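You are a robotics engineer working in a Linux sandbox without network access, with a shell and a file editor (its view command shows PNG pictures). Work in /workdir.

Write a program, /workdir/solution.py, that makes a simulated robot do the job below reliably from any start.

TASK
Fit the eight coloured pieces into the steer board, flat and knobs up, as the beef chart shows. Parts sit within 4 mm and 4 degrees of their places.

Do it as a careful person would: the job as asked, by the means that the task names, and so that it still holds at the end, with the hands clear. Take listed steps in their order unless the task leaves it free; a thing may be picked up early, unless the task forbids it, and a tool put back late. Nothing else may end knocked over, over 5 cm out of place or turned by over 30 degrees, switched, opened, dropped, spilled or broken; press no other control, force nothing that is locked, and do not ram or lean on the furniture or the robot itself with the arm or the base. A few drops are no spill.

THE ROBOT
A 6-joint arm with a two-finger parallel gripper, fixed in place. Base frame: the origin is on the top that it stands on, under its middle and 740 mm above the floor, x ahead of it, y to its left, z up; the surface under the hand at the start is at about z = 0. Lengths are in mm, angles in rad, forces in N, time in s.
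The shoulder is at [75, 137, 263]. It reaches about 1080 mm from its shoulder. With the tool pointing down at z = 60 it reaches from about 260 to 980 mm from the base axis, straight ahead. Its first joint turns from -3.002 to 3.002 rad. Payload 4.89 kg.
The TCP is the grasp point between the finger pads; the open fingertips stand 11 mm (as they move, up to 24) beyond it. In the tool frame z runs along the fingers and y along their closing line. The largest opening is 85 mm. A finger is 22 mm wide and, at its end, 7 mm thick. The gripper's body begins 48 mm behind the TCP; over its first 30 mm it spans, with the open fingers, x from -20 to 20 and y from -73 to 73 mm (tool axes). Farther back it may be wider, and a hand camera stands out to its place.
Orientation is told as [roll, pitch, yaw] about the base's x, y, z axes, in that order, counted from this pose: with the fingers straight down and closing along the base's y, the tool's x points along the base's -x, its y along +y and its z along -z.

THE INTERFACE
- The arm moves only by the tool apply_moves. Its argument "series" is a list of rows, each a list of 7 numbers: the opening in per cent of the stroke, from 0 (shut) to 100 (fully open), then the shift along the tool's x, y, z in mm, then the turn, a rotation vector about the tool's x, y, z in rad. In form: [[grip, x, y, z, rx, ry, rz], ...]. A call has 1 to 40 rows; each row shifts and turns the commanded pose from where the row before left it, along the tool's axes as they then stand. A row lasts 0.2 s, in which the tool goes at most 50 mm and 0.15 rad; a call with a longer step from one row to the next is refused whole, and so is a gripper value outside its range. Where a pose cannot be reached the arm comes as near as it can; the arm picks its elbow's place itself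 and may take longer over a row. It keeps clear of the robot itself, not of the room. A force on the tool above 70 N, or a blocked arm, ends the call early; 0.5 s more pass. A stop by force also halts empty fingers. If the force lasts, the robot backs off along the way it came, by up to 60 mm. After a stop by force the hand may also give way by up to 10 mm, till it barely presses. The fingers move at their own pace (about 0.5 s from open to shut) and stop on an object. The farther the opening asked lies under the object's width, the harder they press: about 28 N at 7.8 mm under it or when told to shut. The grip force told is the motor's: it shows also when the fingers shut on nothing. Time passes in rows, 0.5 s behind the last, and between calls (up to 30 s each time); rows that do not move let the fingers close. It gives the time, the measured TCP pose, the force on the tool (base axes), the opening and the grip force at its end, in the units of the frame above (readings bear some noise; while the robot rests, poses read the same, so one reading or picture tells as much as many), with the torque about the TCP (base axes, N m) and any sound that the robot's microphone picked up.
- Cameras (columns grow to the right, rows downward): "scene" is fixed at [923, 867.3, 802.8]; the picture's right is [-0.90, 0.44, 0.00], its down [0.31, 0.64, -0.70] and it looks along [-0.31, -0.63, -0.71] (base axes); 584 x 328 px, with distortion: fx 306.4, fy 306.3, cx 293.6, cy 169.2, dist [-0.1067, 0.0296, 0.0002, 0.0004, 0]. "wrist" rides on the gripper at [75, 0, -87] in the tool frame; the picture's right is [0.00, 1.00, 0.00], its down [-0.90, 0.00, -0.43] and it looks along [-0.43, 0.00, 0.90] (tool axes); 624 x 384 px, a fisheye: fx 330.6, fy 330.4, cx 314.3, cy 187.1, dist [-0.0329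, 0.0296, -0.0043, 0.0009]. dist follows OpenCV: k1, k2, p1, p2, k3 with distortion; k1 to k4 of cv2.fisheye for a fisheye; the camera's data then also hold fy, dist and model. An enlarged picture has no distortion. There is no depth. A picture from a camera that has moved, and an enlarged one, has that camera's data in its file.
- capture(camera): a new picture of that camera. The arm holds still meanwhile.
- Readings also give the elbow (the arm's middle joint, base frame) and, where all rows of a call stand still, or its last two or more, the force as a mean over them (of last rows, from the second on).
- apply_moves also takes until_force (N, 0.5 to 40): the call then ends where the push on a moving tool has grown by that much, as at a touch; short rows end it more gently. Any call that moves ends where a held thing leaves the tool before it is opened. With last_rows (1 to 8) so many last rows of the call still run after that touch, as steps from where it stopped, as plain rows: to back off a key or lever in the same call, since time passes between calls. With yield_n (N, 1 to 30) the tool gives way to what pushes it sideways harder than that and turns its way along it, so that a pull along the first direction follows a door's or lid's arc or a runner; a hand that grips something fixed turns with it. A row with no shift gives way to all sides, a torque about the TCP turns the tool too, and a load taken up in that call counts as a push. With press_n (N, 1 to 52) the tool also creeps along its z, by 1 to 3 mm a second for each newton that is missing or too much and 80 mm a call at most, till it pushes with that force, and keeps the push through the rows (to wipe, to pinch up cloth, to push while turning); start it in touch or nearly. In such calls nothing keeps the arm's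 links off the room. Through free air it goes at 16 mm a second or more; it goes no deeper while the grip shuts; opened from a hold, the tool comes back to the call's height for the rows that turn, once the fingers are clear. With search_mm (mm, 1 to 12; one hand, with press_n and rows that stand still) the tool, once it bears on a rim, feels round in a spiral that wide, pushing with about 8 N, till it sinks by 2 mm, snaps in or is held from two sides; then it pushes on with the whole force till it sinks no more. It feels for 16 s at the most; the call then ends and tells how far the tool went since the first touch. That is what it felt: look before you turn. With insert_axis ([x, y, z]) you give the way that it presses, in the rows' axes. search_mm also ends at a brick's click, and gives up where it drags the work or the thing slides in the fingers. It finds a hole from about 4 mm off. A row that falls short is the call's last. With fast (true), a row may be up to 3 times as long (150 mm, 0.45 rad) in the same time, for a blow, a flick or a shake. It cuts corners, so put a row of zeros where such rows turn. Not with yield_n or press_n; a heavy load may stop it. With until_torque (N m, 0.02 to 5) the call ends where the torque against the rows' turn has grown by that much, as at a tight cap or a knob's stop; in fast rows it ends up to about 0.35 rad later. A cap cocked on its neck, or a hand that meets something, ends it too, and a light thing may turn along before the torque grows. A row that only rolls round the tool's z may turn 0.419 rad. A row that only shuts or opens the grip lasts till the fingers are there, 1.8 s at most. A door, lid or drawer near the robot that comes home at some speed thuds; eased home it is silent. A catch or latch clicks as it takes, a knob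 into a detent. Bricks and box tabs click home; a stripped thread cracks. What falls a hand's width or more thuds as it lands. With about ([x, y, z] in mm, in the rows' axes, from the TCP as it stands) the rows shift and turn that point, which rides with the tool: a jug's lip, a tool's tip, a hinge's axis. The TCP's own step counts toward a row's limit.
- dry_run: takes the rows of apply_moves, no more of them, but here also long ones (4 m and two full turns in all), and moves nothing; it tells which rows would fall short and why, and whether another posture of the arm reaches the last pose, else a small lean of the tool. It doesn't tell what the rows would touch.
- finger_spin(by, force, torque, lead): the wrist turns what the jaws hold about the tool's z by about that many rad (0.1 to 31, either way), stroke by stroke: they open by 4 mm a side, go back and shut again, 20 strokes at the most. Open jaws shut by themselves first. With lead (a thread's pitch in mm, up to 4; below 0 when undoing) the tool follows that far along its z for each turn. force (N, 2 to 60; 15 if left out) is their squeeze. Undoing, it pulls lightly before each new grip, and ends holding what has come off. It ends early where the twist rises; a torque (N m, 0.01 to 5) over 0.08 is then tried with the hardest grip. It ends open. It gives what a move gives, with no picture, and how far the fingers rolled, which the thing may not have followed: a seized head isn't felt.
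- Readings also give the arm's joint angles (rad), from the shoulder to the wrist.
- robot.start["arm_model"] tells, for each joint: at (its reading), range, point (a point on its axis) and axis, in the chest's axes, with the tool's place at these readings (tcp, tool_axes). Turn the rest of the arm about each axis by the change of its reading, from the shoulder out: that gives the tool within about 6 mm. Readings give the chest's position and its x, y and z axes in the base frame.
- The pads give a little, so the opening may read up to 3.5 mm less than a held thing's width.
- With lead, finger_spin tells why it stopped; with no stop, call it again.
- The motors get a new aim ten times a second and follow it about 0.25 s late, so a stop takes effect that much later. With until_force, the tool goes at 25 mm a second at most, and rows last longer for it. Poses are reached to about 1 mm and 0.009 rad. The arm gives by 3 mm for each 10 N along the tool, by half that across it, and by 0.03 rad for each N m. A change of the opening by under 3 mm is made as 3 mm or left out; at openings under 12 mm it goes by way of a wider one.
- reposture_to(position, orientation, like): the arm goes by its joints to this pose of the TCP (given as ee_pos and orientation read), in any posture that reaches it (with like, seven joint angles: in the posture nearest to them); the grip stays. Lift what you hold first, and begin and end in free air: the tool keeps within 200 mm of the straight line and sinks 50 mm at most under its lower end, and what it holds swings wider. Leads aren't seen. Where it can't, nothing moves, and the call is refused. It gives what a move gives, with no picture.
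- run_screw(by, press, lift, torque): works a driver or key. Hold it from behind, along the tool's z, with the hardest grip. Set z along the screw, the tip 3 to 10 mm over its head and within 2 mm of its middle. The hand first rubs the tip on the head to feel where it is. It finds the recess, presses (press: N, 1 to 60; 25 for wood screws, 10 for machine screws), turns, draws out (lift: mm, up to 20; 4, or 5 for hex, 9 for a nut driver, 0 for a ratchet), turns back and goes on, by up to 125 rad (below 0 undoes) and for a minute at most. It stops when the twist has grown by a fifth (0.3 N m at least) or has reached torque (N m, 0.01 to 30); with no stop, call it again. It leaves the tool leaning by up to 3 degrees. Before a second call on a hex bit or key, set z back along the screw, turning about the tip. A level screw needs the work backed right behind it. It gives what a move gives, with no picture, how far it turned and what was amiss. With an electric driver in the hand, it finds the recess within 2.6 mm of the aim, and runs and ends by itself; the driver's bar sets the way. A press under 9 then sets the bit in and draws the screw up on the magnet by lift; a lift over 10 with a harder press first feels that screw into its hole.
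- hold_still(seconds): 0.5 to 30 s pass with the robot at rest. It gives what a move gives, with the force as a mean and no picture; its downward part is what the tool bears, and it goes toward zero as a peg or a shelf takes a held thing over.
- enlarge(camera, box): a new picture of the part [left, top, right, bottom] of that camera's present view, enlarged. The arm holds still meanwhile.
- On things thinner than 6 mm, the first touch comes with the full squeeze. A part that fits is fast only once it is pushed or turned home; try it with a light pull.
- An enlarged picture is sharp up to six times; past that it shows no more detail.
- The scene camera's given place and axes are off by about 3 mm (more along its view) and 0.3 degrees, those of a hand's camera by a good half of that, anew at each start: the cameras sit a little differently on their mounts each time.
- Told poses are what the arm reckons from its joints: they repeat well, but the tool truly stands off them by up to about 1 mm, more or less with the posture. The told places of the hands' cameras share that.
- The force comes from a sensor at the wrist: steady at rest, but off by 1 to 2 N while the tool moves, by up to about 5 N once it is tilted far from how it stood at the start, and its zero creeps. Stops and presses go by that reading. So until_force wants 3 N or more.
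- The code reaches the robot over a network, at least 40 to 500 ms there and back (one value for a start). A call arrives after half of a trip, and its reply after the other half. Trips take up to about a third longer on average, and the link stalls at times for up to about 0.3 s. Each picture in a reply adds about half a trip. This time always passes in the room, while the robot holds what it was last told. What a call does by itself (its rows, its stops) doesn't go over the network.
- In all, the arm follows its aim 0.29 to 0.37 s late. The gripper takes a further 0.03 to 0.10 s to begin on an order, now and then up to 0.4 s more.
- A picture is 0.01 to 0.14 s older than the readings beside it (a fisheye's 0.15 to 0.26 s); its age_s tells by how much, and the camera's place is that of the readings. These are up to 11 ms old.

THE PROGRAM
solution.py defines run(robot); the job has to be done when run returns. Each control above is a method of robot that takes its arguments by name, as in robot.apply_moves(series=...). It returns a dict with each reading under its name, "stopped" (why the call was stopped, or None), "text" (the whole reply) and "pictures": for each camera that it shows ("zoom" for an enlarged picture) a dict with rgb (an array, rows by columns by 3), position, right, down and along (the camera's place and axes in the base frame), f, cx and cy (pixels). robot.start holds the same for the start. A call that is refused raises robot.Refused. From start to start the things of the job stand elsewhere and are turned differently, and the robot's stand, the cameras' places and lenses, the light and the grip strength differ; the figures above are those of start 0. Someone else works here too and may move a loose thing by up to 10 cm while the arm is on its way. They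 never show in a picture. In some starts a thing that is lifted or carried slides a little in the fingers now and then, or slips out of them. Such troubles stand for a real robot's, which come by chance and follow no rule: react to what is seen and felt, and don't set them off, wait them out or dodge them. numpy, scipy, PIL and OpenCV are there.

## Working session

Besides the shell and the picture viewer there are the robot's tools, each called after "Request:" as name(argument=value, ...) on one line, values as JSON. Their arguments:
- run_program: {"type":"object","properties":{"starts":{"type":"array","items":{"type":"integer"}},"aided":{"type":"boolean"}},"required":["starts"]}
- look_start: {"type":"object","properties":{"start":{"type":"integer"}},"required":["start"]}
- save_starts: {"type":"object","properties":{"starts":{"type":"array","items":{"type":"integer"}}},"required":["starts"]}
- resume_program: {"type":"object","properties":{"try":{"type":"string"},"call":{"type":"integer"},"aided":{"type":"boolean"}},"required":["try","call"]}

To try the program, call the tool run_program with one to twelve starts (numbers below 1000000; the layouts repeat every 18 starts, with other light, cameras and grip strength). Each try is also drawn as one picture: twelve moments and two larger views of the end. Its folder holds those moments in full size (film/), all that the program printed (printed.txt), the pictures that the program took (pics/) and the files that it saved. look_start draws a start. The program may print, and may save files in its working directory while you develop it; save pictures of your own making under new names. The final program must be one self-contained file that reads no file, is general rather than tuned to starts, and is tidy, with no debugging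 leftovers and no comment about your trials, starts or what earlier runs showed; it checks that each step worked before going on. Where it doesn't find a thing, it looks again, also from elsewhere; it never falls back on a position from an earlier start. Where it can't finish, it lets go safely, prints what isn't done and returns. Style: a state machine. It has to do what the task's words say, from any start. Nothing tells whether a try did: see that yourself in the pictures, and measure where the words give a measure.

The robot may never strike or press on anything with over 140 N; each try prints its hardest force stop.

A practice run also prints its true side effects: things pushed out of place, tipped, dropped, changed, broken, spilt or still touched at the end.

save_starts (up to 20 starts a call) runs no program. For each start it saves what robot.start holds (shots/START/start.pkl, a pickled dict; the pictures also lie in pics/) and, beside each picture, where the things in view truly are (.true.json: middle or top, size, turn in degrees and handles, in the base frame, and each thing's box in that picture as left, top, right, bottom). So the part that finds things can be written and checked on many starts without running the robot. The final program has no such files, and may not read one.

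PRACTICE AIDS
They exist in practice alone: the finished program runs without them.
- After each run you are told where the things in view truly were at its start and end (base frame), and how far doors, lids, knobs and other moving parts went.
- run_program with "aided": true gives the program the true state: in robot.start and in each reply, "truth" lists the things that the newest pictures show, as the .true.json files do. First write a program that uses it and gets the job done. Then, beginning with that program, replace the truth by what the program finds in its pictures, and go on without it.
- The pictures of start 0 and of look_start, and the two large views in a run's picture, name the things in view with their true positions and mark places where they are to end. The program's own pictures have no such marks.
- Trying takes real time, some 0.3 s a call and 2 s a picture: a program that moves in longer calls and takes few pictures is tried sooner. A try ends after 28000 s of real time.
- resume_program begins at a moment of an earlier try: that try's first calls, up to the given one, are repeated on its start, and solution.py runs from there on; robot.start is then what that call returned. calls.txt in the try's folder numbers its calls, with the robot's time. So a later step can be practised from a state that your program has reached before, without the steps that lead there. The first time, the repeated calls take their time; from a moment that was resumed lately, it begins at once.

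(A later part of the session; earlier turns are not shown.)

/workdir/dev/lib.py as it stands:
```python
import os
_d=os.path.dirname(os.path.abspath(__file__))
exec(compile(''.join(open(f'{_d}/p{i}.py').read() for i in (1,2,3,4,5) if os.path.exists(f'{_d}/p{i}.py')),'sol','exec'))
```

```bash
cd /workdir && ls runs | tail -20 && cat runs/023_start109/printed.txt && cat dev/chk.py
```

```text
019_start19
019_start28
019_start32
020_start37
020_start46
020_start50
021_start21
021_start30
021_start33
021_start42
022_start8
023_start108
023_start109
023_start110
023_start111
023_start112
023_start113
023_start114
023_start115
023_start116
Setback with the sirloin: it is out of reach
Setback with the plate: the fingers missed the knob
All eight pieces are in the board.
# usage: lines of "start bx by byaw  (x y z yaw) x 8" in the order chuck rib loin sirloin round flank plate brisket
from lib import *
import sys
for l in sys.stdin:
    v=list(map(float,l.split()))
    if not v: continue
    B=flat_pose(v[1],v[2],0,np.radians(v[3])); E=[];A=[]
    for k,sh in enumerate(SHAPES.values()):
        x,y,z,a=v[4+4*k:8+4*k]
        E.append(np.linalg.norm(apply(inverse(B),np.array([x,y,z]))-(*((sh.outline.min(0)+sh.outline.max(0))/2+sh.home),26))); A.append(abs(np.degrees(wrap(np.radians(a-v[3])))))
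    print(int(v[0]),'worst %.1f mm %.0f deg'%(max(E),max(A)))
```

```bash
cd /workdir && cat dev/p2.py
```

```text
# --------------------------------------------------------------------------- pictures

# Hue (degrees) and saturation ranges, once the camera's colour cast is taken out.
COLOURS = dict(chuck=(-3, 14, 0.42, 1), rib=(14, 29, 0.45, 1), loin=(39, 62, 0.40, 1), sirloin=(85, 145, 0.22, 1),
               plate=(160, 194, 0.27, 1), round=(209, 235, 0.36, 1), flank=(255, 305, 0.19, 1),
               brisket=(-40, -1, 0.17, 0.50), wood=(27, 40, 0.21, 0.50))
# The upper outline of a finger in the hand camera's picture: x/z at shut jaws, its growth per mm of
# opening, and y/z.
FINGER_SKYLINE = np.array([(0.0, 0.0040, 0.07), (0.075, 0.0042, 0.07), (0.115, 0.0044, 0.12), (0.135, 0.0050, 0.25),
                           (0.20, 0.0056, 0.31), (0.42, 0.0052, 0.31), (0.70, 0.0050, 0.50), (2.0, 0.0, 0.9)])


def colour_cast(rgb):
    """The colour of the grey things in a picture."""
    pixels = rgb[::3, ::3].reshape(-1, 3).astype(float)
    pixels = pixels[(pixels.max(1) > 60) & (pixels.max(1) < 245)]
    tints = pixels / pixels.mean(1, keepdims=True)
    grey = tints[np.ptp(tints, axis=1) < 0.27]
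    return np.clip(np.median(grey, 0), 0.92, 1.08) if len(grey) > 200 else np.ones(3)


def past_fingers(slopes, opening):
    """Whether the hand camera's rays (x/z and y/z) pass the fingers."""
    x, y = np.abs(slopes[..., 0]), slopes[..., 1]
    across = FINGER_SKYLINE[:, 0] + FINGER_SKYLINE[:, 1] * opening
    return ((x < across[0] - 0.022) & (y < 0.6)) | (y < np.interp(x, across, FINGER_SKYLINE[:, 2]) - 0.02)


class View:
    """A picture with its camera. For the hand camera, opening tells where the fingers hide the view."""

    def __init__(self, picture, cast, opening=None):
        self.rgb = (picture["rgb"] / cast).astype(np.float32)
        self.size = np.array(self.rgb.shape[1::-1])
        self.origin = np.array(picture["position"], float)
        self.axes = Rotation.from_matrix([picture[k] for k in ("right", "down", "along")]).as_matrix()
        self.pose = make_pose(self.origin, self.axes.T)
        self.focal = np.array([picture["f"], picture.get("fy", picture["f"])])
        self.centre = np.array([picture["cx"], picture["cy"]])
        self.model, self.dist = picture.get("model"), picture.get("dist")
        self.opening = opening
        self.hsv = cv2.cvtColor(cv2.GaussianBlur(self.rgb, (0, 0), 0.6) / 255, cv2.COLOR_RGB2HSV)
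        self.masks = {}

    def bend(self, r):
        """The lens's distortion, as a factor on the distance r from the picture's centre."""
        k = self.dist
        if self.model == "fisheye":
            t = np.arctan(r) + 1e-9
            return t * (1 + k[0] * t**2 + k[1] * t**4 + k[2] * t**6 + k[3] * t**8) / (r + 1e-9)
        if self.model == "radial":
            r = np.minimum(r, 2.0)
            return 1 + k[0] * r**2 + k[1] * r**4 + k[4] * r**6
        return np.ones_like(r)

    def slopes(self, points):
        local = (points - self.origin) @ self.axes.T
        return local[..., :2] / np.maximum(local[..., 2:], 1e-3)

    def project(self, points):
        xy = self.slopes(points)
        return self.centre + self.focal * xy * self.bend(np.linalg.norm(xy, axis=-1, keepdims=True))

    def ground(self, pixels, z):
        """The points at height z that these pixels show."""
        bent = (np.asarray(pixels, float) - self.centre) / self.focal
        xy = bent
        for _ in range(12 if self.model else 0):
            xy = bent / self.bend(np.linalg.norm(xy, axis=-1, keepdims=True))
        rays = at_height(xy, 1) @ self.axes
        return self.origin + rays * (z - self.origin[2]) / np.minimum(rays[..., 2:], -1e-3)

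    def sees(self, points):
        """Whether points are in the picture and not behind the fingers."""
        pixels = self.project(points)
        seen = ((pixels > 2) & (pixels < self.size - 3)).all(-1)
        return seen if self.opening is None else seen & past_fingers(self.slopes(points), self.opening)

    def mask(self, colour):
        if colour not in self.masks:
            hue, saturation, value = np.moveaxis(self.hsv, -1, 0)
            low, high, least, most = COLOURS[colour]
            if colour == "rib" and self.mask("wood").any():        # wood in shadow comes close to orange
                amid_wood = cv2.blur(self.mask("wood").astype(np.float32), (141, 141)) > 0.15
                shaded = np.clip(1.42 * np.median(saturation[self.mask("wood")]), least, 0.54)
                least = np.where(amid_wood, shaded, least)
            self.masks[colour] = (((hue - low) % 360 < high - low) & (saturation > least) & (saturation <= most)
                                  & (value > 0.16))
        return self.masks[colour]

    def pick(self, image, points):
        """The values of an image at the pixels that show these points."""
        pixels = np.clip(np.round(self.project(points)), 0, self.size - 1).astype(int)
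        return image[pixels[..., 1], pixels[..., 0]]

    def share(self, colour, points):
        """The share of the points that is seen to have this colour."""
        return (self.pick(self.mask(colour), points) & self.sees(points)).mean(-1)

    def blobs(self, colour):
        """The patches of a colour, as arrays of pixels."""
        mask = self.mask(colour).astype(np.uint8)
        if self.opening is not None:
            mask = cv2.morphologyEx(mask, cv2.MORPH_OPEN, np.ones((3, 3), np.uint8))
        _, labels, stats, _ = cv2.connectedComponentsWithStats(mask)
        largest = 1 + np.argsort(-stats[1:, cv2.CC_STAT_AREA])[:12]
        return [np.argwhere(labels == i)[:, ::-1] for i in largest if stats[i, cv2.CC_STAT_AREA] >= 8]


# --------------------------------------------------------------------------- fitting models to edges

STEP = 0.5                  # pixels between the samples across an edge
# Kinds of edges: a top against the background, a top against its own side, the foot of a side, a knob's rim.
TOP, CREASE, FOOT, KNOB = range(4)
LEEWAY = np.array([1.0, 3.0, 1.0, 1.0])     # pixels; gloss shifts the look of a crease


def interpolate(image, pixels):
    return ndimage.map_coordinates(image, [pixels[..., 1], pixels[..., 0]], order=1, mode="nearest")


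def along_profiles(values, by):
    """For each sample of each profile, the value that lies so many samples farther out."""
    return values[:, np.clip(np.arange(values.shape[1]) + by, 0, values.shape[1] - 1)]


class PrintModel:
    """The dark steer on the board's top; hidden(points) tells which points other things cover."""

    def __init__(self, hidden=None):
        self.hidden = hidden

    def edges(self, view, pose):
        points, normals = at_height(PRINT_EDGE, BOARD_TOP), at_height(PRINT_NORMAL, 0)
        free = np.ones(len(points), bool)
        if self.hidden is not None:
            free = ~(self.hidden(apply(pose, points)) | self.hidden(apply(pose, points + normals)))
        return points[free], normals[free], np.full(free.sum(), TOP)

    def scores(self, probe):
        """How much each sample looks like a step from dark to wood or paper, from 0 to 1."""
        rise = ndimage.gaussian_filter1d(np.sqrt(probe.profiles.mean(-1)), 2.0, axis=1, order=1).clip(0)
        outer = along_profiles(probe.profiles, 4)
        return rise / (rise + 0.3) * (outer[..., 0] > outer[..., 2])


class ChartModel(PrintModel):
    def edges(self, view, pose):
        points, normals = PRINT_EDGE[:OUTER_EDGES], PRINT_NORMAL[:OUTER_EDGES]
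        return on_chart(points), on_chart(points + normals) - on_chart(points), np.full(OUTER_EDGES, TOP)


def rounded_edge(eye, edge, normals, bottom, top, radius):
    """Where an upright side with rounded edges shows against the background, and whether it faces the eye."""
    sight = eye - at_height(edge, top)
    lean = np.arctan2((sight * normals).sum(1), sight[:, 2])
    out, up = radius * (np.cos(lean) - 1), radius * (1 - np.abs(np.sin(lean)))
    return at_height(edge, np.where(lean > 0, bottom + up, top - up)) + out[:, None] * normals, lean > 0


class PieceModel:
    """A piece's outline and the far rim of its knob; of a sunk piece, only the edges of its top."""

    ROUND = turn(2, np.radians(np.arange(0, 360, 5)))[:, :, 0]

    def __init__(self, shape, sunk=False):
        self.shape, self.sunk = shape, sunk

    def edges(self, view, pose):
        eye = apply(inverse(pose), view.origin)
        edge, normals = self.shape.edge, at_height(self.shape.normal, 0)
        points, near = rounded_edge(eye, edge, normals, 0, THICKNESS, EDGE_RADIUS)
        creases = at_height(edge, THICKNESS - 0.6 * EDGE_RADIUS)
        if self.sunk:
            points, kinds = np.where(near[:, None], creases, points), np.where(near, CREASE, TOP)
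        else:
            kinds = np.r_[np.where(near, FOOT, TOP), np.full(near.sum(), CREASE)]
            points, normals = np.r_[points, creases[near]], np.r_[normals, normals[near]]
        free = ~hidden_by_knob(eye, points)
        rim, _ = rounded_edge(eye, KNOB_RADIUS * self.ROUND[:, :2], self.ROUND, THICKNESS, KNOB_TOP, KNOB_ROUNDING)
        far = self.ROUND[:, :2] @ unit(eye[:2]) < -0.6
        return (np.r_[points[free], rim[far]], np.r_[normals[free], self.ROUND[far]],
                np.r_[kinds[free], np.full(far.sum(), KNOB)])

    def scores(self, probe):
        """How much each sample looks like an edge of its kind, from 0 to 1."""
        change = np.linalg.norm(ndimage.gaussian_filter1d(np.sqrt(probe.profiles), 2.0, axis=1, order=1), axis=-1)
        view, mask = probe.view, probe.view.mask(self.shape.name).astype(np.float32)
        tops = view.project(apply(probe.pose, at_height(probe.points[:, :2], THICKNESS)))
        to_top = ((tops - probe.pixels) * probe.across).sum(1) * (probe.kinds == FOOT) - 5 * STEP
        on_top = probe.samples + (to_top[:, None] * probe.across)[:, None]
        inside, outside = interpolate(mask, on_top), interpolate(mask, probe.samples + 5 * STEP * probe.across[:, None])
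        lit = along_profiles(probe.profiles.max(-1), -4) > 0.3 * 255 * interpolate(view.hsv[..., 2], on_top)
        kinds = probe.kinds[:, None]
        fitting = np.where(kinds == KNOB, 1 - inside, inside * lit * np.where(kinds == CREASE, 1, 1 - 0.7 * outside))
        return change / (change + 0.25) * fitting


def hidden_by_knob(eye, points):
    """Whether a piece's knob stands between the eye and points; all in the piece's frame."""
    heights = np.linspace(THICKNESS, KNOB_TOP, 5)[:, None, None]
    passes = points + (eye - points) * (heights - points[:, 2:]) / (eye[2] - points[:, 2:])
    return (np.linalg.norm(passes[..., :2], axis=-1) < KNOB_RADIUS + 1.5).any(0)


def hidden_by(view, pieces):
    """A test for points that these pieces (shape, pose, height of the lowest part that shows) cover in a view."""
    cover = np.zeros(view.rgb.shape[:2], np.uint8)
    knob = rectangle(-KNOB_RADIUS, -KNOB_RADIUS, KNOB_RADIUS, KNOB_RADIUS)
    for shape, pose, lowest in pieces:
        body = grown(shape.outline, 0.7)
        for solid in (np.r_[at_height(body, lowest), at_height(body, THICKNESS)],
                      np.r_[at_height(knob, THICKNESS), at_height(knob, KNOB_TOP)]):
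            pixels = np.clip(view.project(apply(pose, solid)), -1e4, 1e4).round().astype(np.int32)
            cv2.fillConvexPoly(cover, cv2.convexHull(pixels), 1)
    return lambda points: view.pick(cover, points) > 0


class Probe:
    """Colour profiles across a model's edges, where a pose puts them in a picture; reach is in mm."""

    def __init__(self, view, model, pose, reach):
        points, normals, kinds = model.edges(view, pose)
        seen = view.sees(apply(pose, points + normals)) & view.sees(apply(pose, points - normals))
        self.view, self.pose, self.points, self.kinds, normals = view, pose, points[seen], kinds[seen], normals[seen]
        self.blind = len(self.points) < 12
        if self.blind:
            return
        self.pixels = view.project(apply(pose, self.points))
        outward = view.project(apply(pose, self.points + normals)) - self.pixels
        along = unit(view.project(apply(pose, self.points + np.cross(UP, normals))) - self.pixels)
        self.across = unit(outward - along * (outward * along).sum(1, keepdims=True))
        self.reach = max(reach * np.median((outward * self.across).sum(1)), 2.0)
        self.middle = int(self.reach / STEP) + 7
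        self.offsets = np.arange(-self.middle, self.middle + 1) * STEP
        self.samples = self.pixels[:, None] + self.offsets[:, None] * self.across[:, None]
        self.profiles = np.stack([interpolate(view.rgb[..., c], self.samples) for c in range(3)], -1)
        self.scores = model.scores(self)

    def shifts(self, pose):
        """How many pixels outward the edge points lie with another pose."""
        return ((self.view.project(apply(pose, self.points)) - self.pixels) * self.across).sum(1)

    def slopes(self, start, moved):
        """How the shifts change with each of the six ways to move."""
        small = np.array([1e-2] * 3 + [1e-4] * 3)
        shifts = self.shifts(nudged(start, moved))
        return np.stack([self.shifts(nudged(start, moved + d)) - shifts for d in np.diag(small)], 1) / small

    def edges(self):
        """How many pixels outward the best edge lies on each profile, and whether it is one."""
        nearness = np.where(np.abs(self.offsets) <= self.reach, 1 - 0.3 * (self.offsets / self.reach)**2, 0)
        index = np.argmax(self.scores * nearness, 1)
        index = np.clip(index, 5, len(self.offsets) - 6)
        window = np.take_along_axis(self.profiles, (index[:, None] + np.arange(-5, 6))[..., None], 1)
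        inner = window[:, :2].mean(1)
        step = window[:, -2:].mean(1) - inner
        blend = ((window[:, 2:-2] - inner[:, None]) * step[:, None]).sum(-1) / ((step**2).sum(-1)[:, None] + 1e-6)
        place = index + 3.5 - np.clip(blend, 0, 1).sum(1)
        return (place - self.middle) * STEP, self.scores[np.arange(len(index)), index] > 0.22


def nudged(pose, moved):
    """A pose, shifted along and turned about its own axes."""
    return pose @ make_pose(moved[:3], Rotation.from_rotvec(moved[3:]).as_matrix())


class Fit:
    """A fitted pose, with the share and number of the visible edge points that agree with it."""

    def __init__(self, pose, share=0.0, count=0, support=0.0):
        self.pose, self.share, self.count, self.support = pose, share, count, support


def vote(view, model, pose, sigma, reach):
    """Of many small moves of a pose, the one that puts the most of the model's edges on the picture's."""
    probe = Probe(view, model, pose, reach)
    if probe.blind:
        return np.zeros(6)
    random = np.random.default_rng(0)
    slopes = probe.slopes(pose, np.zeros(6)) / STEP
    rows = np.arange(len(slopes))
    tries = random.normal(size=(2500, 6)) * sigma * random.uniform(0.2, 1.3, (2500, 1))
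    for blur in np.geomspace(max(probe.reach / STEP / 4, 2.5), 1.2, 5):
        wide = ndimage.grey_dilation(probe.scores, size=(1, 2 * int(blur / 2) + 1))
        wide = ndimage.gaussian_filter1d(wide, blur / 2, axis=1)
        wide[:, [0, -1]] = 0
        columns = np.clip(np.round(probe.middle + tries @ slopes.T), 0, 2 * probe.middle).astype(int)
        totals = wide[rows, columns].mean(1) - 0.006 * ((tries / sigma)**2).sum(1)
        best = tries[np.argsort(-totals)[:60]]
        spread = np.linalg.cholesky(np.linalg.inv(slopes.T @ slopes / len(rows) * 6 / blur**2 + np.diag(6 / sigma**2)))
        tries = np.r_[best, np.repeat(best, 25, 0) + random.normal(size=(1500, 6)) @ spread.T]
    return best[0]


def fit_edges(view, model, start, sigma, reaches, search=0.0):
    """Moves a pose till the model's edges lie on the picture's.

    sigma says how far the pose may be off along and about its own axes. Edges are first voted on within
    the distance search, if that is given, and then looked for within each of the reaches in turn (mm).
    """
    sigma = np.asarray(sigma, float)
    moved = vote(view, model, start, sigma, search) if search else np.zeros(6)
    for reach in reaches:
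        probe = Probe(view, model, nudged(start, moved), reach)
        if probe.blind:
            return Fit(nudged(start, moved))
        found, good = probe.edges()
        slopes = probe.slopes(start, moved)
        leeway = LEEWAY[probe.kinds]
        for tolerance in np.maximum(probe.reach * np.array([0.6, 0.3, 0.2, 0.15]), 0.4):
            miss = probe.shifts(nudged(start, moved)) - found
            weight = good / (1 + (miss / (tolerance * leeway))**2)**2 / (3 * tolerance * leeway**1.5)**2
            normal = slopes.T @ (weight[:, None] * slopes) + np.diag(sigma**-2)
            moved = moved - np.linalg.solve(normal, slopes.T @ (weight * miss) + moved / sigma**2)
    miss = (probe.shifts(nudged(start, moved)) - found) / leeway
    agree = good & (np.abs(miss) < 1.0)
    global LAST; LAST = (probe, miss * leeway, good)  # DEBUG
    return Fit(nudged(start, moved), agree.mean(), agree.sum(), (good * np.exp(-(miss / 0.7)**2)).sum())


# --------------------------------------------------------------------------- finding things

REACH = 1180.0      # nothing of the job lies farther from the base


def best_turns(guesses, count):
    """Of (score, pose) pairs that go once round the circle, the poses at the highest peaks."""
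    scores = np.array([score for score, _ in guesses])
    peaks = np.flatnonzero((scores >= np.roll(scores, 1)) & (scores >= np.roll(scores, -1)))
    return [guesses[i][1] for i in peaks[np.argsort(-scores[peaks])[:count]]]


def board_template(step):
    """What the board looks like from above: +1 on wood, below 0 on the print and round the board."""
    half = int(250 / step)
    grid = np.stack(np.meshgrid(*[np.arange(-half, half + 1) * step] * 2), -1)
    depth = depth_in(BOARD_OUTLINE, grid)
    template = np.where(depth > 0, 1.0, np.where(depth > -22, -1.5, 0.0))
    for part in [HEAD, TAIL] + LEGS:
        template[depth_in(part, grid) > 0] = -4
    template[depth_in(RIM, grid) > 0] = 0
    return template.astype(np.float32)


def find_board(view, on_table):
    """Looks for the board wherever a picture shows the table; gives the best fit, or None."""
    step = 5.0
    axis = np.arange(-REACH, REACH, step)
    grid = at_height(np.stack(np.meshgrid(axis, axis), -1), BOARD_TOP)
    wood = view.pick(view.mask("wood") & (view.hsv[..., 2] > 0.4), grid)
    plan = (np.where(wood, 1.0, -0.6) * view.sees(grid)).astype(np.float32)
    wood = cv2.blur((plan > 0).astype(np.float32), (21, 21)) > 0.45
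    wood &= (np.linalg.norm(grid[..., :2], axis=-1) < REACH - 150) & on_table(grid)
    if not wood.any():
        return None
    template = board_template(step)
    half = len(template) // 2
    low, high = np.argwhere(wood).min(0) - 30, np.argwhere(wood).max(0) + 31
    low, high = np.maximum(low, 0), np.minimum(high, len(axis))
    plan = np.pad(plan, half)[low[0]:high[0] + 2 * half, low[1]:high[1] + 2 * half]
    guesses = []
    for degrees in range(0, 360, 4):
        turned = cv2.warpAffine(template, cv2.getRotationMatrix2D((half, half), -degrees, 1), template.shape)
        _, score, _, (column, row) = cv2.minMaxLoc(cv2.matchTemplate(plan, turned, cv2.TM_CCORR))
        guesses.append((score, flat_pose(axis[low[1] + column], axis[low[0] + row], 0, np.radians(degrees))))
    fits = [fit_edges(view, PrintModel(), pose, [6, 6, 1, 0.003, 0.003, 0.03], [3, 2], search=14)
            for pose in best_turns(guesses, 3)]
    return max(fits, key=lambda fit: fit.count)


def measure_board(view, guess, pieces):
    """The board's pose as this view has it, or None. The pieces that hide some of it are given in its frame."""
    fit = Fit(guess)
    for sigma, search in (([3, 3, 1.5, 0.003, 0.003, 0.01], 9), ([1, 1, 1, 0.003, 0.003, 0.005], 0)):
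        hidden = hidden_by(view, [(shape, fit.pose @ pose, lowest) for shape, pose, lowest in pieces])
        fit = fit_edges(view, PrintModel(hidden), fit.pose, sigma, [2, 1], search)
    return fit if fit.share > 0.6 and fit.count > 80 else None


CHART_CUTS = {name: on_chart(grid_in(shape.cut, 11, 3)) for name, shape in SHAPES.items()}


def cuts_shown(view, turns, places):
    """For many turns and places of the chart: how many of its cuts show in their colours."""
    return sum(view.share(name, points @ turns.transpose(0, 2, 1) + places[:, None])
               for name, points in CHART_CUTS.items())


def chart_evidence(view, chart):
    return cuts_shown(view, chart[None, :3, :3], chart[None, :3, 3])[0]


def find_chart(view):
    """Looks for the chart by its coloured cuts, each of which has to show at its place in the drawing."""
    yaws = np.radians(np.arange(0, 360, 3))
    turns = turn(2, yaws)
    best, pose = 0, None
    for name, points in CHART_CUTS.items():
        middle = points.mean(0)
        for blob in view.blobs(name)[:3]:
            places = view.ground(blob.mean(0), middle[2]) - turns @ middle
            score = cuts_shown(view, turns, places)
            if score.max() > best:
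                best, pose = score.max(), flat_pose(*places[score.argmax()], yaws[score.argmax()])
    if best < 2.2:
        return None
    fit = fit_edges(view, ChartModel(), pose, [15, 15, 1, 0.003, 0.003, 0.06], [6, 3], search=25)
    return levelled(fit.pose, 0) if fit.count > 60 else None


def behind_chart(view, chart, points):
    """Whether the chart's face, or its margin, lies between the camera and points."""
    eye, local = apply(inverse(chart), view.origin), apply(inverse(chart), points)
    normal = np.array([0, -np.sin(CHART_SLOPE), np.cos(CHART_SLOPE)])
    foot = np.array([0, -CHART_HALF_DEPTH, 0])
    t = ((foot - eye) @ normal) / ((local - eye) @ normal)
    hit = eye + t[..., None] * (local - eye)
    return (t > 0) & (np.abs(hit[..., 0]) < CHART_HALF_WIDTH) & (hit[..., 2] > 30) & (hit[..., 2] < CHART_HEIGHT)


def spot_piece(view, shape, chart):
    """Places where a patch of a piece's colour and size shows, likeliest first."""
    spots = []
    for blob in view.blobs(shape.name):
        place = view.ground(blob.mean(0), THICKNESS / 2)
        if np.linalg.norm(place[:2]) > REACH or (chart is not None and behind_chart(view, chart, place)):
            continue
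        corners = view.ground(blob.mean(0) + np.array([(0, 0), (1, 0), (0, 1)]), THICKNESS / 2)
        size = len(blob) * abs(np.cross(corners[1] - corners[0], corners[2] - corners[0])[2]) / shape.area
        extent = np.linalg.norm(view.ground(blob, THICKNESS / 2) - place, axis=1).max()
        if 0.12 < size < 2.2 and extent < shape.radius + 35:
            spots.append((abs(np.log(size)), place))
    return [place for _, place in sorted(spots, key=lambda spot: spot[0])]


def markings(view, shape, pose):
    """How well a piece's knob and label show where a pose puts them, from 0 to 1."""
    knob, label = apply(pose, shape.knob), apply(pose, shape.label)
    face = np.median(view.pick(view.hsv[..., 1], apply(pose, shape.face)))
    lettered = ((view.pick(view.hsv[..., 1], label) < 0.6 * face) & view.sees(label)).mean()
    return 0.5 * (1 - view.share(shape.name, knob)) + 0.5 * min(lettered / 0.15, 1)


def match_outline(view, shape, pixels, place, sigma):
    """For each way that a piece may be turned: how well its outline can be made to match a patch, and its pose."""
    ways = turn(2, np.radians(np.arange(0, 360, 10)))[:, :2, 0]
    extents = (cv2.convexHull(pixels.astype(np.int32))[:, 0] @ ways.T).max(0) + 0.5
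    yaws = np.radians(np.arange(0, 360, 10))
    noise = 0.02 * (extents + np.roll(extents, 18)).mean()
    sigma = np.array([50, 50, sigma[2], sigma[3], sigma[4], 0.15])

    def poses(moved):
        result = np.tile(np.eye(4), (len(yaws), 1, 1))
        result[:, :3, :3] = turn(2, yaws + moved[:, 5]) @ turn(1, moved[:, 4]) @ turn(0, moved[:, 3])
        result[:, :3, 3] = place + moved[:, :3]
        return result

    def gaps(moved):
        frames = poses(moved)
        corners = shape.corners @ frames[:, :3, :3].transpose(0, 2, 1) + frames[:, None, :3, 3]
        return np.c_[((view.project(corners) @ ways.T).max(1) - extents) / noise, moved / sigma]

    moved = np.zeros((len(yaws), 6))
    for _ in range(8):
        gap = gaps(moved)
        slopes = np.stack([gaps(moved + d) - gap for d in np.diag(sigma * 1e-3)], -1) / (sigma * 1e-3)
        moved -= 0.8 * (np.linalg.pinv(slopes) @ gap[..., None])[..., 0]
    return list(zip(-(gaps(moved)**2).sum(1), poses(moved)))


def measure_loose(view, shape, place):
    """The pose of a piece near a place, flat on the table or lying anyhow on things; None if it isn't there."""
    patches = [blob for blob in view.blobs(shape.name)
               if np.linalg.norm(view.ground(blob.mean(0), place[2]) - place) < shape.radius]
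    if not patches:
        return None
    pixels = np.concatenate([blob for blob in patches if len(blob) > 0.1 * len(patches[0])])
    best, pose = 0, None
    for z, sigma, bonus in ((0, [2, 2, 2, 0.005, 0.005, 0.05], 0.05), (18, [3, 3, 12, 0.2, 0.2, 0.06], 0)):
        start = view.ground(pixels.mean(0), z + THICKNESS) - THICKNESS * UP
        for guess in best_turns(match_outline(view, shape, pixels, start, sigma), 4):
            fit = fit_edges(view, PieceModel(shape), guess, sigma, [2, 1.5, 1], search=8)
            score = fit.share + markings(view, shape, fit.pose) + bonus
            if fit.share > 0.6 and fit.count > 0.3 * len(shape.edge) and fit.pose[2, 3] > -8 and score > best:
                best, pose = score, fit.pose
        if best > 1.9:
            break
    if pose is not None: print("   loose", shape.name, round(best, 2), pose[:3, 3].round(1), np.degrees(tilt_of(pose)).round(1))  # DEBUG
    return pose


def measure_held(view, shape, expected):
    """The pose of the piece in the fingers, where it may have turned, sunk or tipped; None if it doesn't show."""
    model, sigma = PieceModel(shape), [4, 4, 4, 0.12, 0.12, 0.1]
    firm = fit_edges(view, model, expected, [2, 2, 0.2, 0.002, 0.002, 0.03], [1.5, 1], search=7)
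    free = fit_edges(view, model, expected, sigma, [2, 1.5], search=16)
    free = max((fit_edges(view, model, start, sigma, [2, 1.5, 1, 1], search)
                for start, search in ((firm.pose, 0), (free.pose, 0), (free.pose, 5))), key=lambda fit: fit.support)
    print("   held", *[f"{f.share:.2f}/{f.support:.0f} {(inverse(expected) @ f.pose)[:3, 3].round(1)} {np.degrees(rotation_between(expected, f.pose)).round(1)}" for f in (firm, free)])  # DEBUG
    fit = free if free.support > 1.12 * firm.support else firm
    return fit.pose if fit.share > 0.7 else None


def still_held(view, shape, pose):
    """Whether the piece in the fingers shows just where it did."""
    kept = fit_edges(view, PieceModel(shape), pose, [0.05] * 3 + [0.0005] * 3, [1])
    free = fit_edges(view, PieceModel(shape), pose, [1] * 3 + [0.03] * 3, [2, 1])
    print("   kept", round(kept.share, 2), round(kept.support / max(free.support, 1), 2))  # DEBUG
    return kept.share > 0.7 and kept.support > 0.8 * free.support


def measure_seated(view, shape, board, least):
    """The pose, in the board's frame, of a piece that lies down in the recess near its seat; else None.

    At least this share of its edges has to show where they belong.
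    """
    pose = board @ shape.seat
    if view.share(shape.name, apply(pose, shape.face)) < 0.35:
        return None
    model = PieceModel(shape, sunk=True)
    flat = fit_edges(view, model, pose, [2, 2, 0.1, 0.001, 0.001, 0.03], [1.5, 1], search=6)
    free = fit_edges(view, model, flat.pose, [2, 2, 5, 0.05, 0.05, 0.03], [2, 1.5, 1])
    raised = apply(inverse(board) @ free.pose, shape.corners)[:, 2].max() - RECESS_FLOOR - THICKNESS
    print("   seated", shape.name, round(flat.share, 2), flat.count, round(free.share, 2), round(raised, 1), (inverse(shape.seat) @ inverse(board) @ flat.pose)[:2, 3].round(2), round(np.degrees(yaw_of(inverse(board) @ flat.pose)), 2))  # DEBUG
    if max(flat.share, free.share) < least or (raised > 7 and free.count > flat.count):
        return None
    return levelled(inverse(board) @ flat.pose, RECESS_FLOOR)


RECESS_GRID = at_height(grid_in(RIM, 3, 0), BOARD_TOP)


def lies_over_recess(view, shape, board):
    """Whether a good part of a piece shows in or over the recess."""
    return view.share(shape.name, apply(board, RECESS_GRID)) * len(RECESS_GRID) * 3**2 > 0.3 * shape.area
```

```bash
cd /workdir && cat dev/p4.py; cat dev/lib.py; ls dev; ls runs/023_start109; sed -n 1,30p runs/023_start109/calls.txt | cut -c1-200
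```

```text
# --------------------------------------------------------------------------- driving the robot

AJAR, RELEASE, SHUT = 42, 32, 0     # openings, in per cent
NO_LOAD = np.zeros((0, 4))
CLOSE_UP = (134, 0, 494, 290)       # the part of the hand camera's picture that lies ahead of the fingers


class Setback(Exception):
    """A step didn't work; the job takes stock and goes on."""


def rows_along(start, poses, grip):
    """Rows that lead through poses. The robot rounds them, so each makes up for the rounding of the last."""
    rows = []
    for pose in poses:
        row = np.r_[np.round((inverse(start) @ pose)[:3, 3], 1), np.round(rotation_between(start, pose), 3)]
        rows.append([grip, *row.tolist()])
        start = nudged(start, row)
    return rows


def straight(start, goal, step):
    """Poses on the straight way to a goal, at most step apart."""
    spin = rotation_between(start, goal)
    shift = goal[:3, 3] - start[:3, 3]
    count = int(max(np.linalg.norm(shift) / step, np.linalg.norm(spin) / (0.003 * step))) + 1
    return [make_pose(start[:3, 3] + t * shift, start[:3, :3] @ Rotation.from_rotvec(t * spin).as_matrix())
            for t in np.arange(1, count + 1) / count]


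def sampled(way, step):
    """Poses along a route, about step apart, slower at both ends."""
    way = np.array(way)
    marks = np.r_[0, np.cumsum(polar_length(way[:-1], way[1:]) + 1e-6)]
    count = int(marks[-1] / step) + 3
    strides = np.minimum(np.minimum(np.arange(count) + 1, count - np.arange(count)), 3)
    at = np.cumsum(strides) / strides.sum() * marks[-1]
    return list(from_polar(np.stack([np.interp(at, marks, column) for column in way.T], 1)))


class Arm:
    """The robot's controls, in poses."""

    def __init__(self, robot, room):
        self.robot, self.room, self.router = robot, room, Router(room)
        self.reading = robot.start
        self.grip = AJAR
        self.load = NO_LOAD
        if len(robot.start.get("pictures", {})) < 2: robot.start["pictures"] = {c: robot.capture(camera=c)["pictures"][c] for c in ("scene", "wrist")}  # DEBUG
        self.casts = {name: colour_cast(picture["rgb"]) for name, picture in robot.start["pictures"].items()}

    @property
    def pose(self):
        rotation = Rotation.from_euler("xyz", self.reading["orientation"]).as_matrix() @ DOWN
        return make_pose(self.reading["ee_pos"], rotation)

    @property
    def holds_knob(self):
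        return self.grip == SHUT and 11 < self.reading["width"] < 19

    def send(self, poses, **options):
        """Moves through poses; tells why the move was stopped, if it was."""
        legs = zip([self.pose] + poses[:-1], poses)
        rows = rows_along(self.pose, [pose for a, b in legs for pose in straight(a, b, 47)], self.grip)
        for first in range(0, len(rows), 40):
            self.reading = self.robot.apply_moves(series=rows[first:first + 40], **options)
            if self.reading["stopped"]:
                return self.reading["stopped"]
        return None

    def follow(self, poses):
        """Moves through poses in free air and comes to rest at the last."""
        stopped = self.send(poses + poses[-1:] * 2)
        if stopped or np.linalg.norm(self.pose[:3, 3] - poses[-1][:3, 3]) > 6:
            raise Setback(f"a move ended early ({stopped or 'out of reach'})")

    def move(self, *goals):
        legs = zip((self.pose,) + goals[:-1], goals)
        self.follow([pose for a, b in legs for pose in straight(a, b, 20)])

    def feel(self, goal, force, step):
        """Moves gently toward a goal; tells whether the move was stopped on the way."""
        return self.send(straight(self.pose, goal, step), until_force=force) is not None

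    def wipe(self, goal, force):
        """Moves to a goal while it presses down."""
        down = self.pose[:3, :3].T @ -UP
        self.send([self.pose] * 3 + straight(self.pose, goal, 6), press_n=force, insert_axis=down.round(3).tolist())

    def adjust(self, goal, radius, tolerance):
        """A small, exact move. The arm leaves out tiny steps, so it goes by way of a larger one."""
        detour = shifted(goal, 4 * UP) @ flat_pose(0, 0, 0, 0.035)
        for attempt in range(5):
            self.follow(straight(self.pose, detour, 20) + [goal])
            if apart(levelled(self.pose @ inverse(goal) @ flat_pose(*goal[:3, 3]), 0),
                     flat_pose(*goal[:2, 3], 0), radius) < tolerance + 0.05 * attempt:
                return

    def set_grip(self, grip):
        self.grip = grip
        self.send([self.pose])
        self.send([self.pose])

    def accepts(self, poses):
        """Whether the robot itself finds a list of poses in reach."""
        kept = poses[::-1][::len(poses) // 40 + 1][::-1]
        try:
            return "fall short" not in self.robot.dry_run(series=rows_along(self.pose, kept, self.grip))["text"]
        except self.robot.Refused:
            return False

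    def travel(self, goal, then=()):
        """Goes to a goal by a clear way, if there is one and the poses that follow are in reach too."""
        for _, way in zip(range(3), self.router.routes(self.pose, goal, self.load)):
            poses = sampled(way, 30 if len(self.load) else 42)
            if self.accepts(poses[::2] + [goal] + list(then)):
                self.follow(poses)
                return True
        return False

    def face(self, points, distances, facing=UP):
        """Takes the hand to where its camera sees these points; tells whether it could."""
        return any(self.travel(goal) for goal in viewpoints(self.room, points, distances, self.pose, facing)[:24:4])

    def view(self, camera, picture):
        self.last = picture  # DEBUG
        return View(picture, self.casts[camera], self.reading["width"] if camera == "wrist" else None)

    def capture(self, camera):
        reply = self.robot.capture(camera=camera)
        self.truth = reply.get("truth")  # DEBUG
        return self.view(camera, reply["pictures"][camera])

    def enlarge(self, camera, box):
        reply = self.robot.enlarge(camera=camera, box=[int(round(v)) for v in box])
        self.truth = reply.get("truth")  # DEBUG
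        return self.view(camera, reply["pictures"]["zoom"])

    def close_up(self):
        return self.enlarge("wrist", CLOSE_UP)
import os
_d=os.path.dirname(os.path.abspath(__file__))
exec(compile(''.join(open(f'{_d}/p{i}.py').read() for i in (1,2,3,4,5) if os.path.exists(f'{_d}/p{i}.py')),'sol','exec'))
base.py
build.sh
c1.py
c2.py
c3.py
c4.py
c5.py
c6.py
chk.py
e1.py
e2.py
e3.py
e4.py
e5.py
e6.py
final_v1.txt
layout.pkl
layout.py
layouts.pkl
lib.py
meas.py
p1.py
p2.py
p2_old.txt
p3.py
p4.py
p5.py
polys.pkl
sabotage.py
sabotage2.py
show.py
stats.py
t.py
t_d.py
t_far.py
t_plan.py
t_r.py
t_scene.py
v1.py
v10.py
v11.py
v12.py
v13.py
v14.py
v2.py
v3.py
v4.py
v5.py
v6.py
v7.py
v8.py
v9.py
calls.txt
film
film.png
pics
printed.txt
solution.py
1 2.2 s apply_moves
2 2.6 s capture
3 3.4 s capture
4 4.7 s dry_run
5 8.7 s apply_moves
6 9.1 s enlarge
7 9.9 s dry_run
8 13.3 s apply_moves
9 13.7 s enlarge
10 15.0 s capture
11 15.9 s enlarge
12 16.8 s dry_run
13 21.1 s apply_moves
14 21.5 s enlarge
15 22.4 s dry_run
16 24.6 s apply_moves
17 27.1 s apply_moves
18 28.6 s apply_moves
19 29.8 s apply_moves
20 32.0 s apply_moves
21 32.4 s dry_run
22 38.9 s apply_moves
23 39.2 s capture
24 41.2 s apply_moves
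25 44.3 s apply_moves
26 44.7 s capture
27 46.7 s apply_moves
28 48.5 s apply_moves
29 50.3 s apply_moves
30 52.1 s apply_moves
```

```bash
cd /workdir && ls runs/023_start109/pics | sed -n 1,400p | grep png | tr '\n' ' '; echo; sed -n 86,116p runs/023_start109/calls.txt; cat runs/023_start109/pics/092*.json; cat dev/p1.py | sed -n 1,208p
```

```text
000_scene.png 000_wrist.png 002_scene.png 003_scene.png 007_zoom.png 010_zoom.png 012_scene.png 013_zoom.png 017_zoom.png 029_wrist.png 033_wrist.png 040_wrist.png 043_wrist.png 055_zoom.png 057_scene.png 058_zoom.png 062_zoom.png 074_wrist.png 078_wrist.png 090_zoom.png 091_scene.png 092_zoom.png 095_zoom.png 101_zoom.png 102_scene.png 103_zoom.png 106_zoom.png 110_zoom.png 113_zoom.png 124_wrist.png 127_wrist.png 139_zoom.png 140_scene.png 141_zoom.png 144_zoom.png 154_wrist.png 158_wrist.png 169_zoom.png 170_scene.png 171_zoom.png 174_zoom.png 186_wrist.png 189_wrist.png 196_wrist.png 200_wrist.png 211_zoom.png 212_scene.png 213_zoom.png 216_zoom.png 226_wrist.png 229_wrist.png 240_zoom.png 241_scene.png 242_zoom.png 245_zoom.png 255_wrist.png 258_wrist.png 261_wrist.png 265_wrist.png 276_zoom.png 277_scene.png 278_zoom.png 281_zoom.png 296_zoom.png 297_scene.png 298_zoom.png 301_zoom.png 310_wrist.png 314_wrist.png 318_wrist.png 328_zoom.png 
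86 144.5 s enlarge
87 145.1 s dry_run
88 148.1 s apply_moves
89 148.5 s enlarge
90 149.4 s dry_run
91 154.1 s apply_moves
92 154.5 s enlarge
93 155.3 s dry_run
94 157.6 s apply_moves
95 159.9 s apply_moves
96 161.3 s apply_moves
97 162.6 s apply_moves
98 164.8 s apply_moves
99 165.1 s dry_run
100 174.1 s apply_moves
101 174.5 s capture
102 176.5 s apply_moves
103 179.7 s apply_moves
104 180.2 s capture
105 182.8 s apply_moves
106 184.3 s apply_moves
107 186.0 s apply_moves
108 187.4 s apply_moves
109 188.6 s apply_moves
110 190.6 s apply_moves
111 192.6 s apply_moves
112 193.0 s dry_run
113 196.4 s apply_moves
114 196.8 s enlarge
115 197.7 s capture
116 198.5 s enlarge
{"position": [944.0, 896.8, 755.5], "right": [-0.8517, 0.524, 0.0], "down": [0.3474, 0.5647, -0.7486], "along": [-0.3923, -0.6376, -0.663], "f": 1844.9, "cx": 470.5, "cy": 471.0, "age_s": 0.081}"""Fit the eight knobbed pieces into the steer board, as the beef chart shows them.

For each piece in turn, the state machine Job finds it, takes it by its knob, lines it up over its seat with the hand
camera, lowers it by touch, and looks whether it lies flat in its place.

Lengths are in mm and angles in rad. A pose is a 4 x 4 matrix in the base frame.
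"""
from collections import Counter

import cv2
import numpy as np
from scipy import ndimage
from scipy.spatial.transform import Rotation

# --------------------------------------------------------------------------- poses

DOWN = np.diag([-1.0, 1.0, -1.0])
UP = np.array([0.0, 0.0, 1.0])


def wrap(angle):
    return (angle + np.pi) % (2 * np.pi) - np.pi


def unit(v):
    return v / (np.linalg.norm(v, axis=-1, keepdims=True) + 1e-12)


def turn(axis, angle):
    """Rotation matrices about a base axis (0, 1 or 2), for one angle or many."""
    c, s = np.cos(angle), np.sin(angle)
    i, j = (axis + 1) % 3, (axis + 2) % 3
    m = np.zeros(np.shape(angle) + (3, 3))
    m[..., axis, axis] = 1
    m[..., i, i], m[..., i, j], m[..., j, i], m[..., j, j] = c, -s, s, c
    return m


def make_pose(position, rotation):
    pose = np.eye(4)
    pose[:3, :3], pose[:3, 3] = rotation, position
    return pose


def flat_pose(x, y, z, yaw=0.0):
    return make_pose([x, y, z], turn(2, yaw))


def shifted(pose, shift):
    return make_pose(pose[:3, 3] + shift, pose[:3, :3])


def inverse(pose):
    return np.linalg.inv(pose)


def apply(pose, points):
    return points @ pose[:3, :3].T + pose[:3, 3]


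def yaw_of(pose):
    return np.arctan2(pose[1, 0] - pose[0, 1], pose[0, 0] + pose[1, 1])


def tilt_of(pose):
    return np.arccos(np.clip(pose[2, 2], -1, 1))


def levelled(pose, z):
    return flat_pose(pose[0, 3], pose[1, 3], z, yaw_of(pose))


def apart(a, b, radius):
    """How far a thing of this radius moves at most, from one pose to another."""
    return np.linalg.norm(b[:3, 3] - a[:3, 3]) + radius * np.linalg.norm(rotation_between(a, b))


def rotation_between(a, b):
    """The rotation vector that leads from pose a to pose b, in the axes of a."""
    return Rotation.from_matrix(a[:3, :3].T @ b[:3, :3]).as_rotvec()


# --------------------------------------------------------------------------- polygons

def at_height(xy, z):
    xy = np.asarray(xy, float)
    return np.concatenate([xy, np.broadcast_to(np.asarray(z, float)[..., None], xy.shape[:-1] + (1,))], -1)


def side_normals(polygon):
    """Outward normals of the sides of an anticlockwise polygon."""
    along = unit(np.roll(polygon, -1, 0) - polygon)
    return np.c_[along[:, 1], -along[:, 0]]


def grown(polygon, by):
    after = side_normals(polygon)
    before = np.roll(after, 1, 0)
    return polygon + by * (after + before) / (1 + (after * before).sum(1))[:, None]


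def outline_points(polygon, step, end_gap=0.0):
    """Points along a polygon's sides, with their outward normals."""
    points, normals = [], []
    for a, b, normal in zip(polygon, np.roll(polygon, -1, 0), side_normals(polygon)):
        length = np.linalg.norm(b - a)
        if length > 2 * end_gap:
            along = np.linspace(end_gap, length - end_gap, int(length / step) + 2)
            points.append(a + along[:, None] * (b - a) / length)
            normals.append(np.tile(normal, (len(along), 1)))
    return np.concatenate(points), np.concatenate(normals)


def depth_in(polygon, points):
    """How far points lie inside a polygon; below zero outside."""
    a, side = polygon, np.roll(polygon, -1, 0) - polygon
    rel = np.asarray(points)[..., None, :2] - a
    t = np.clip((rel * side).sum(-1) / (side * side).sum(-1), 0, 1)
    distance = np.linalg.norm(rel - t[..., None] * side, axis=-1).min(-1)
    spans = (rel[..., 1] < 0) != (rel[..., 1] < side[:, 1])
    left = (side[:, 0] * rel[..., 1] > side[:, 1] * rel[..., 0]) == (side[:, 1] > 0)
    return np.where((spans & left).sum(-1) % 2 == 1, distance, -distance)


def grid_in(polygon, step, margin):
    low, high = polygon.min(0), polygon.max(0)
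    grid = np.mgrid[low[0]:high[0]:step, low[1]:high[1]:step].reshape(2, -1).T
    return grid[depth_in(polygon, grid) > margin]


def rectangle(x0, y0, x1, y1):
    return np.array([(x0, y0), (x1, y0), (x1, y1), (x0, y1)], float)


# --------------------------------------------------------------------------- the puzzle
# The board's frame lies under its middle; x runs to the steer's tail and y to its back.

CORNERS = dict(A=(-105, 64), B=(-80, 78), C=(-35, 80), D=(11, 73), E=(57, 75), F=(108, 81), G=(142, 74),
               H=(156, 46), I=(153, 1), J=(138, -42), K=(108, -36), L=(75, -45), M=(40, -50), N=(-26, -48.7),
               O=(-62, -48), P=(-82, -28), Q=(-88, 2), R=(-30, 6), S=(16, 10), T=(34, 9.25), U=(64, 8), V=(98, 2))
CUTS = dict(chuck="QRCBA", rib="RSDC", loin="SUED", sirloin="UVFE", round="KJIHGFV", flank="MLKVUT",
            plate="NMTSR", brisket="PONRQ")
HEAD = np.array([(-95.7, 66.7), (-122.3, 74.1), (-126.4, 86.0), (-120.1, 98.1), (-132.2, 90.0), (-136.3, 75.0),
                 (-147.5, 68.5), (-157.9, 48.2), (-172.0, 23.8), (-169.5, 13.1), (-156.1, 9.0), (-132.5, 20.9),
                 (-112.4, 10.3), (-96.2, -16.0), (-83.5, -28.5)])
LEGS = [np.array(leg) for leg in (
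    [(-64.9, -47.9), (-59.9, -73.3), (-60.8, -93.5), (-66.1, -102.2), (-47.9, -102.2), (-47, -74.1), (-38, -49.9)],
    [(-36.9, -49.9), (-33.2, -71.9), (-31.0, -93.9), (-35.0, -101.2), (-19.0, -101.2), (-21, -73.7), (-16.7, -49.9)],
    [(91.9, -40.4), (103.9, -68.0), (100.2, -93.9), (95.0, -101.2), (112.2, -101.2), (119.2, -63.9), (116.5, -40.2)],
    [(115.2, -40.2), (128.0, -65.8), (128.1, -93.9), (123.1, -102.2), (141.0, -102.2), (145.1, -62), (141.1, -40.2)])]
TAIL = np.array([(154.5, 52.4), (159.7, 16.8), (161.0, -14.6), (159.1, -36.1), (164.1, -52.0), (172.1, -37.9),
                 (166.0, -15.8), (166.3, 26.0), (158.3, 63.9), (144.4, 73.2)])
BODY = np.array([CORNERS[c] for c in "AQPONMLKJIHGFEDCB"], float)
PLAY = 0.55                     # each piece is this much smaller than its cut, the recess this much larger
RECESS, RIM = grown(BODY, PLAY), grown(BODY, 4.0)
BOARD_OUTLINE = rectangle(-195, -125, 195, 125)
BOARD_TOP, RECESS_FLOOR = 20.0, 10.0
THICKNESS, EDGE_RADIUS = 12.0, 0.8
KNOB_TOP, KNOB_RADIUS, KNOB_ROUNDING = 32.0, 8.0, 2.3

# The chart's frame lies under the middle of its foot; its face leans back toward +y.
CHART_HALF_WIDTH, CHART_HALF_DEPTH, CHART_HEIGHT, CHART_SLOPE = 210.0, 100.0, 266.0, np.pi / 3
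CHART_SCALE, CHART_PRINT_HEIGHT = 1.05, 136.0


def on_chart(xy):
    """Where points of the steer's drawing lie on the chart's face."""
    z = CHART_PRINT_HEIGHT + CHART_SCALE * xy[:, 1] * np.sin(CHART_SLOPE)
    return np.c_[CHART_SCALE * xy[:, 0], z / np.tan(CHART_SLOPE) - CHART_HALF_DEPTH, z]


class Shape:
    """A piece. Its frame lies on its underside, below the knob, with the board's axes."""

    def __init__(self, name):
        self.name = name
        self.cut = np.array([CORNERS[c] for c in CUTS[name]], float)
        moments = cv2.moments(self.cut.astype(np.float32))
        self.area = moments["m00"]
        self.home = np.array([moments["m10"], moments["m01"]]) / self.area + (0, 6)
        self.outline = grown(self.cut, -PLAY) - self.home
        self.seat = flat_pose(*self.home, RECESS_FLOOR)
        self.radius = np.linalg.norm(self.outline, axis=1).max()
        self.corners = np.r_[at_height(self.outline, 0), at_height(self.outline, THICKNESS)]
        self.edge, self.normal = outline_points(self.outline, 1.2, 2.0)
        self.face = at_height(grid_in(self.outline, 3.0, 2.0), THICKNESS)
        self.label = at_height(grid_in(rectangle(-10, -23, 10, -14), 1.0, 0), THICKNESS)
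        self.knob = at_height(grid_in(rectangle(-4, -4, 4, 4), 1.5, 0), KNOB_TOP)


SHAPES = {name: Shape(name) for name in CUTS}


def print_edges():
    """Points on the edges of the dark steer print, with normals that point from dark to light."""
    parts = [RIM, HEAD, TAIL] + LEGS
    points, normals = [], []
    for part in parts:
        p, n = outline_points(part, 2.0, 2.0)
        free = np.all([depth_in(other, p + 1.5 * n) < -1 for other in parts if other is not part], 0)
        points.append(p[free])
        normals.append(n[free])
    outer = sum(map(len, points))
    p, n = outline_points(RECESS, 2.0, 2.0)
    return np.concatenate(points + [p]), np.concatenate(normals + [-n]), outer


PRINT_EDGE, PRINT_NORMAL, OUTER_EDGES = print_edges()
```

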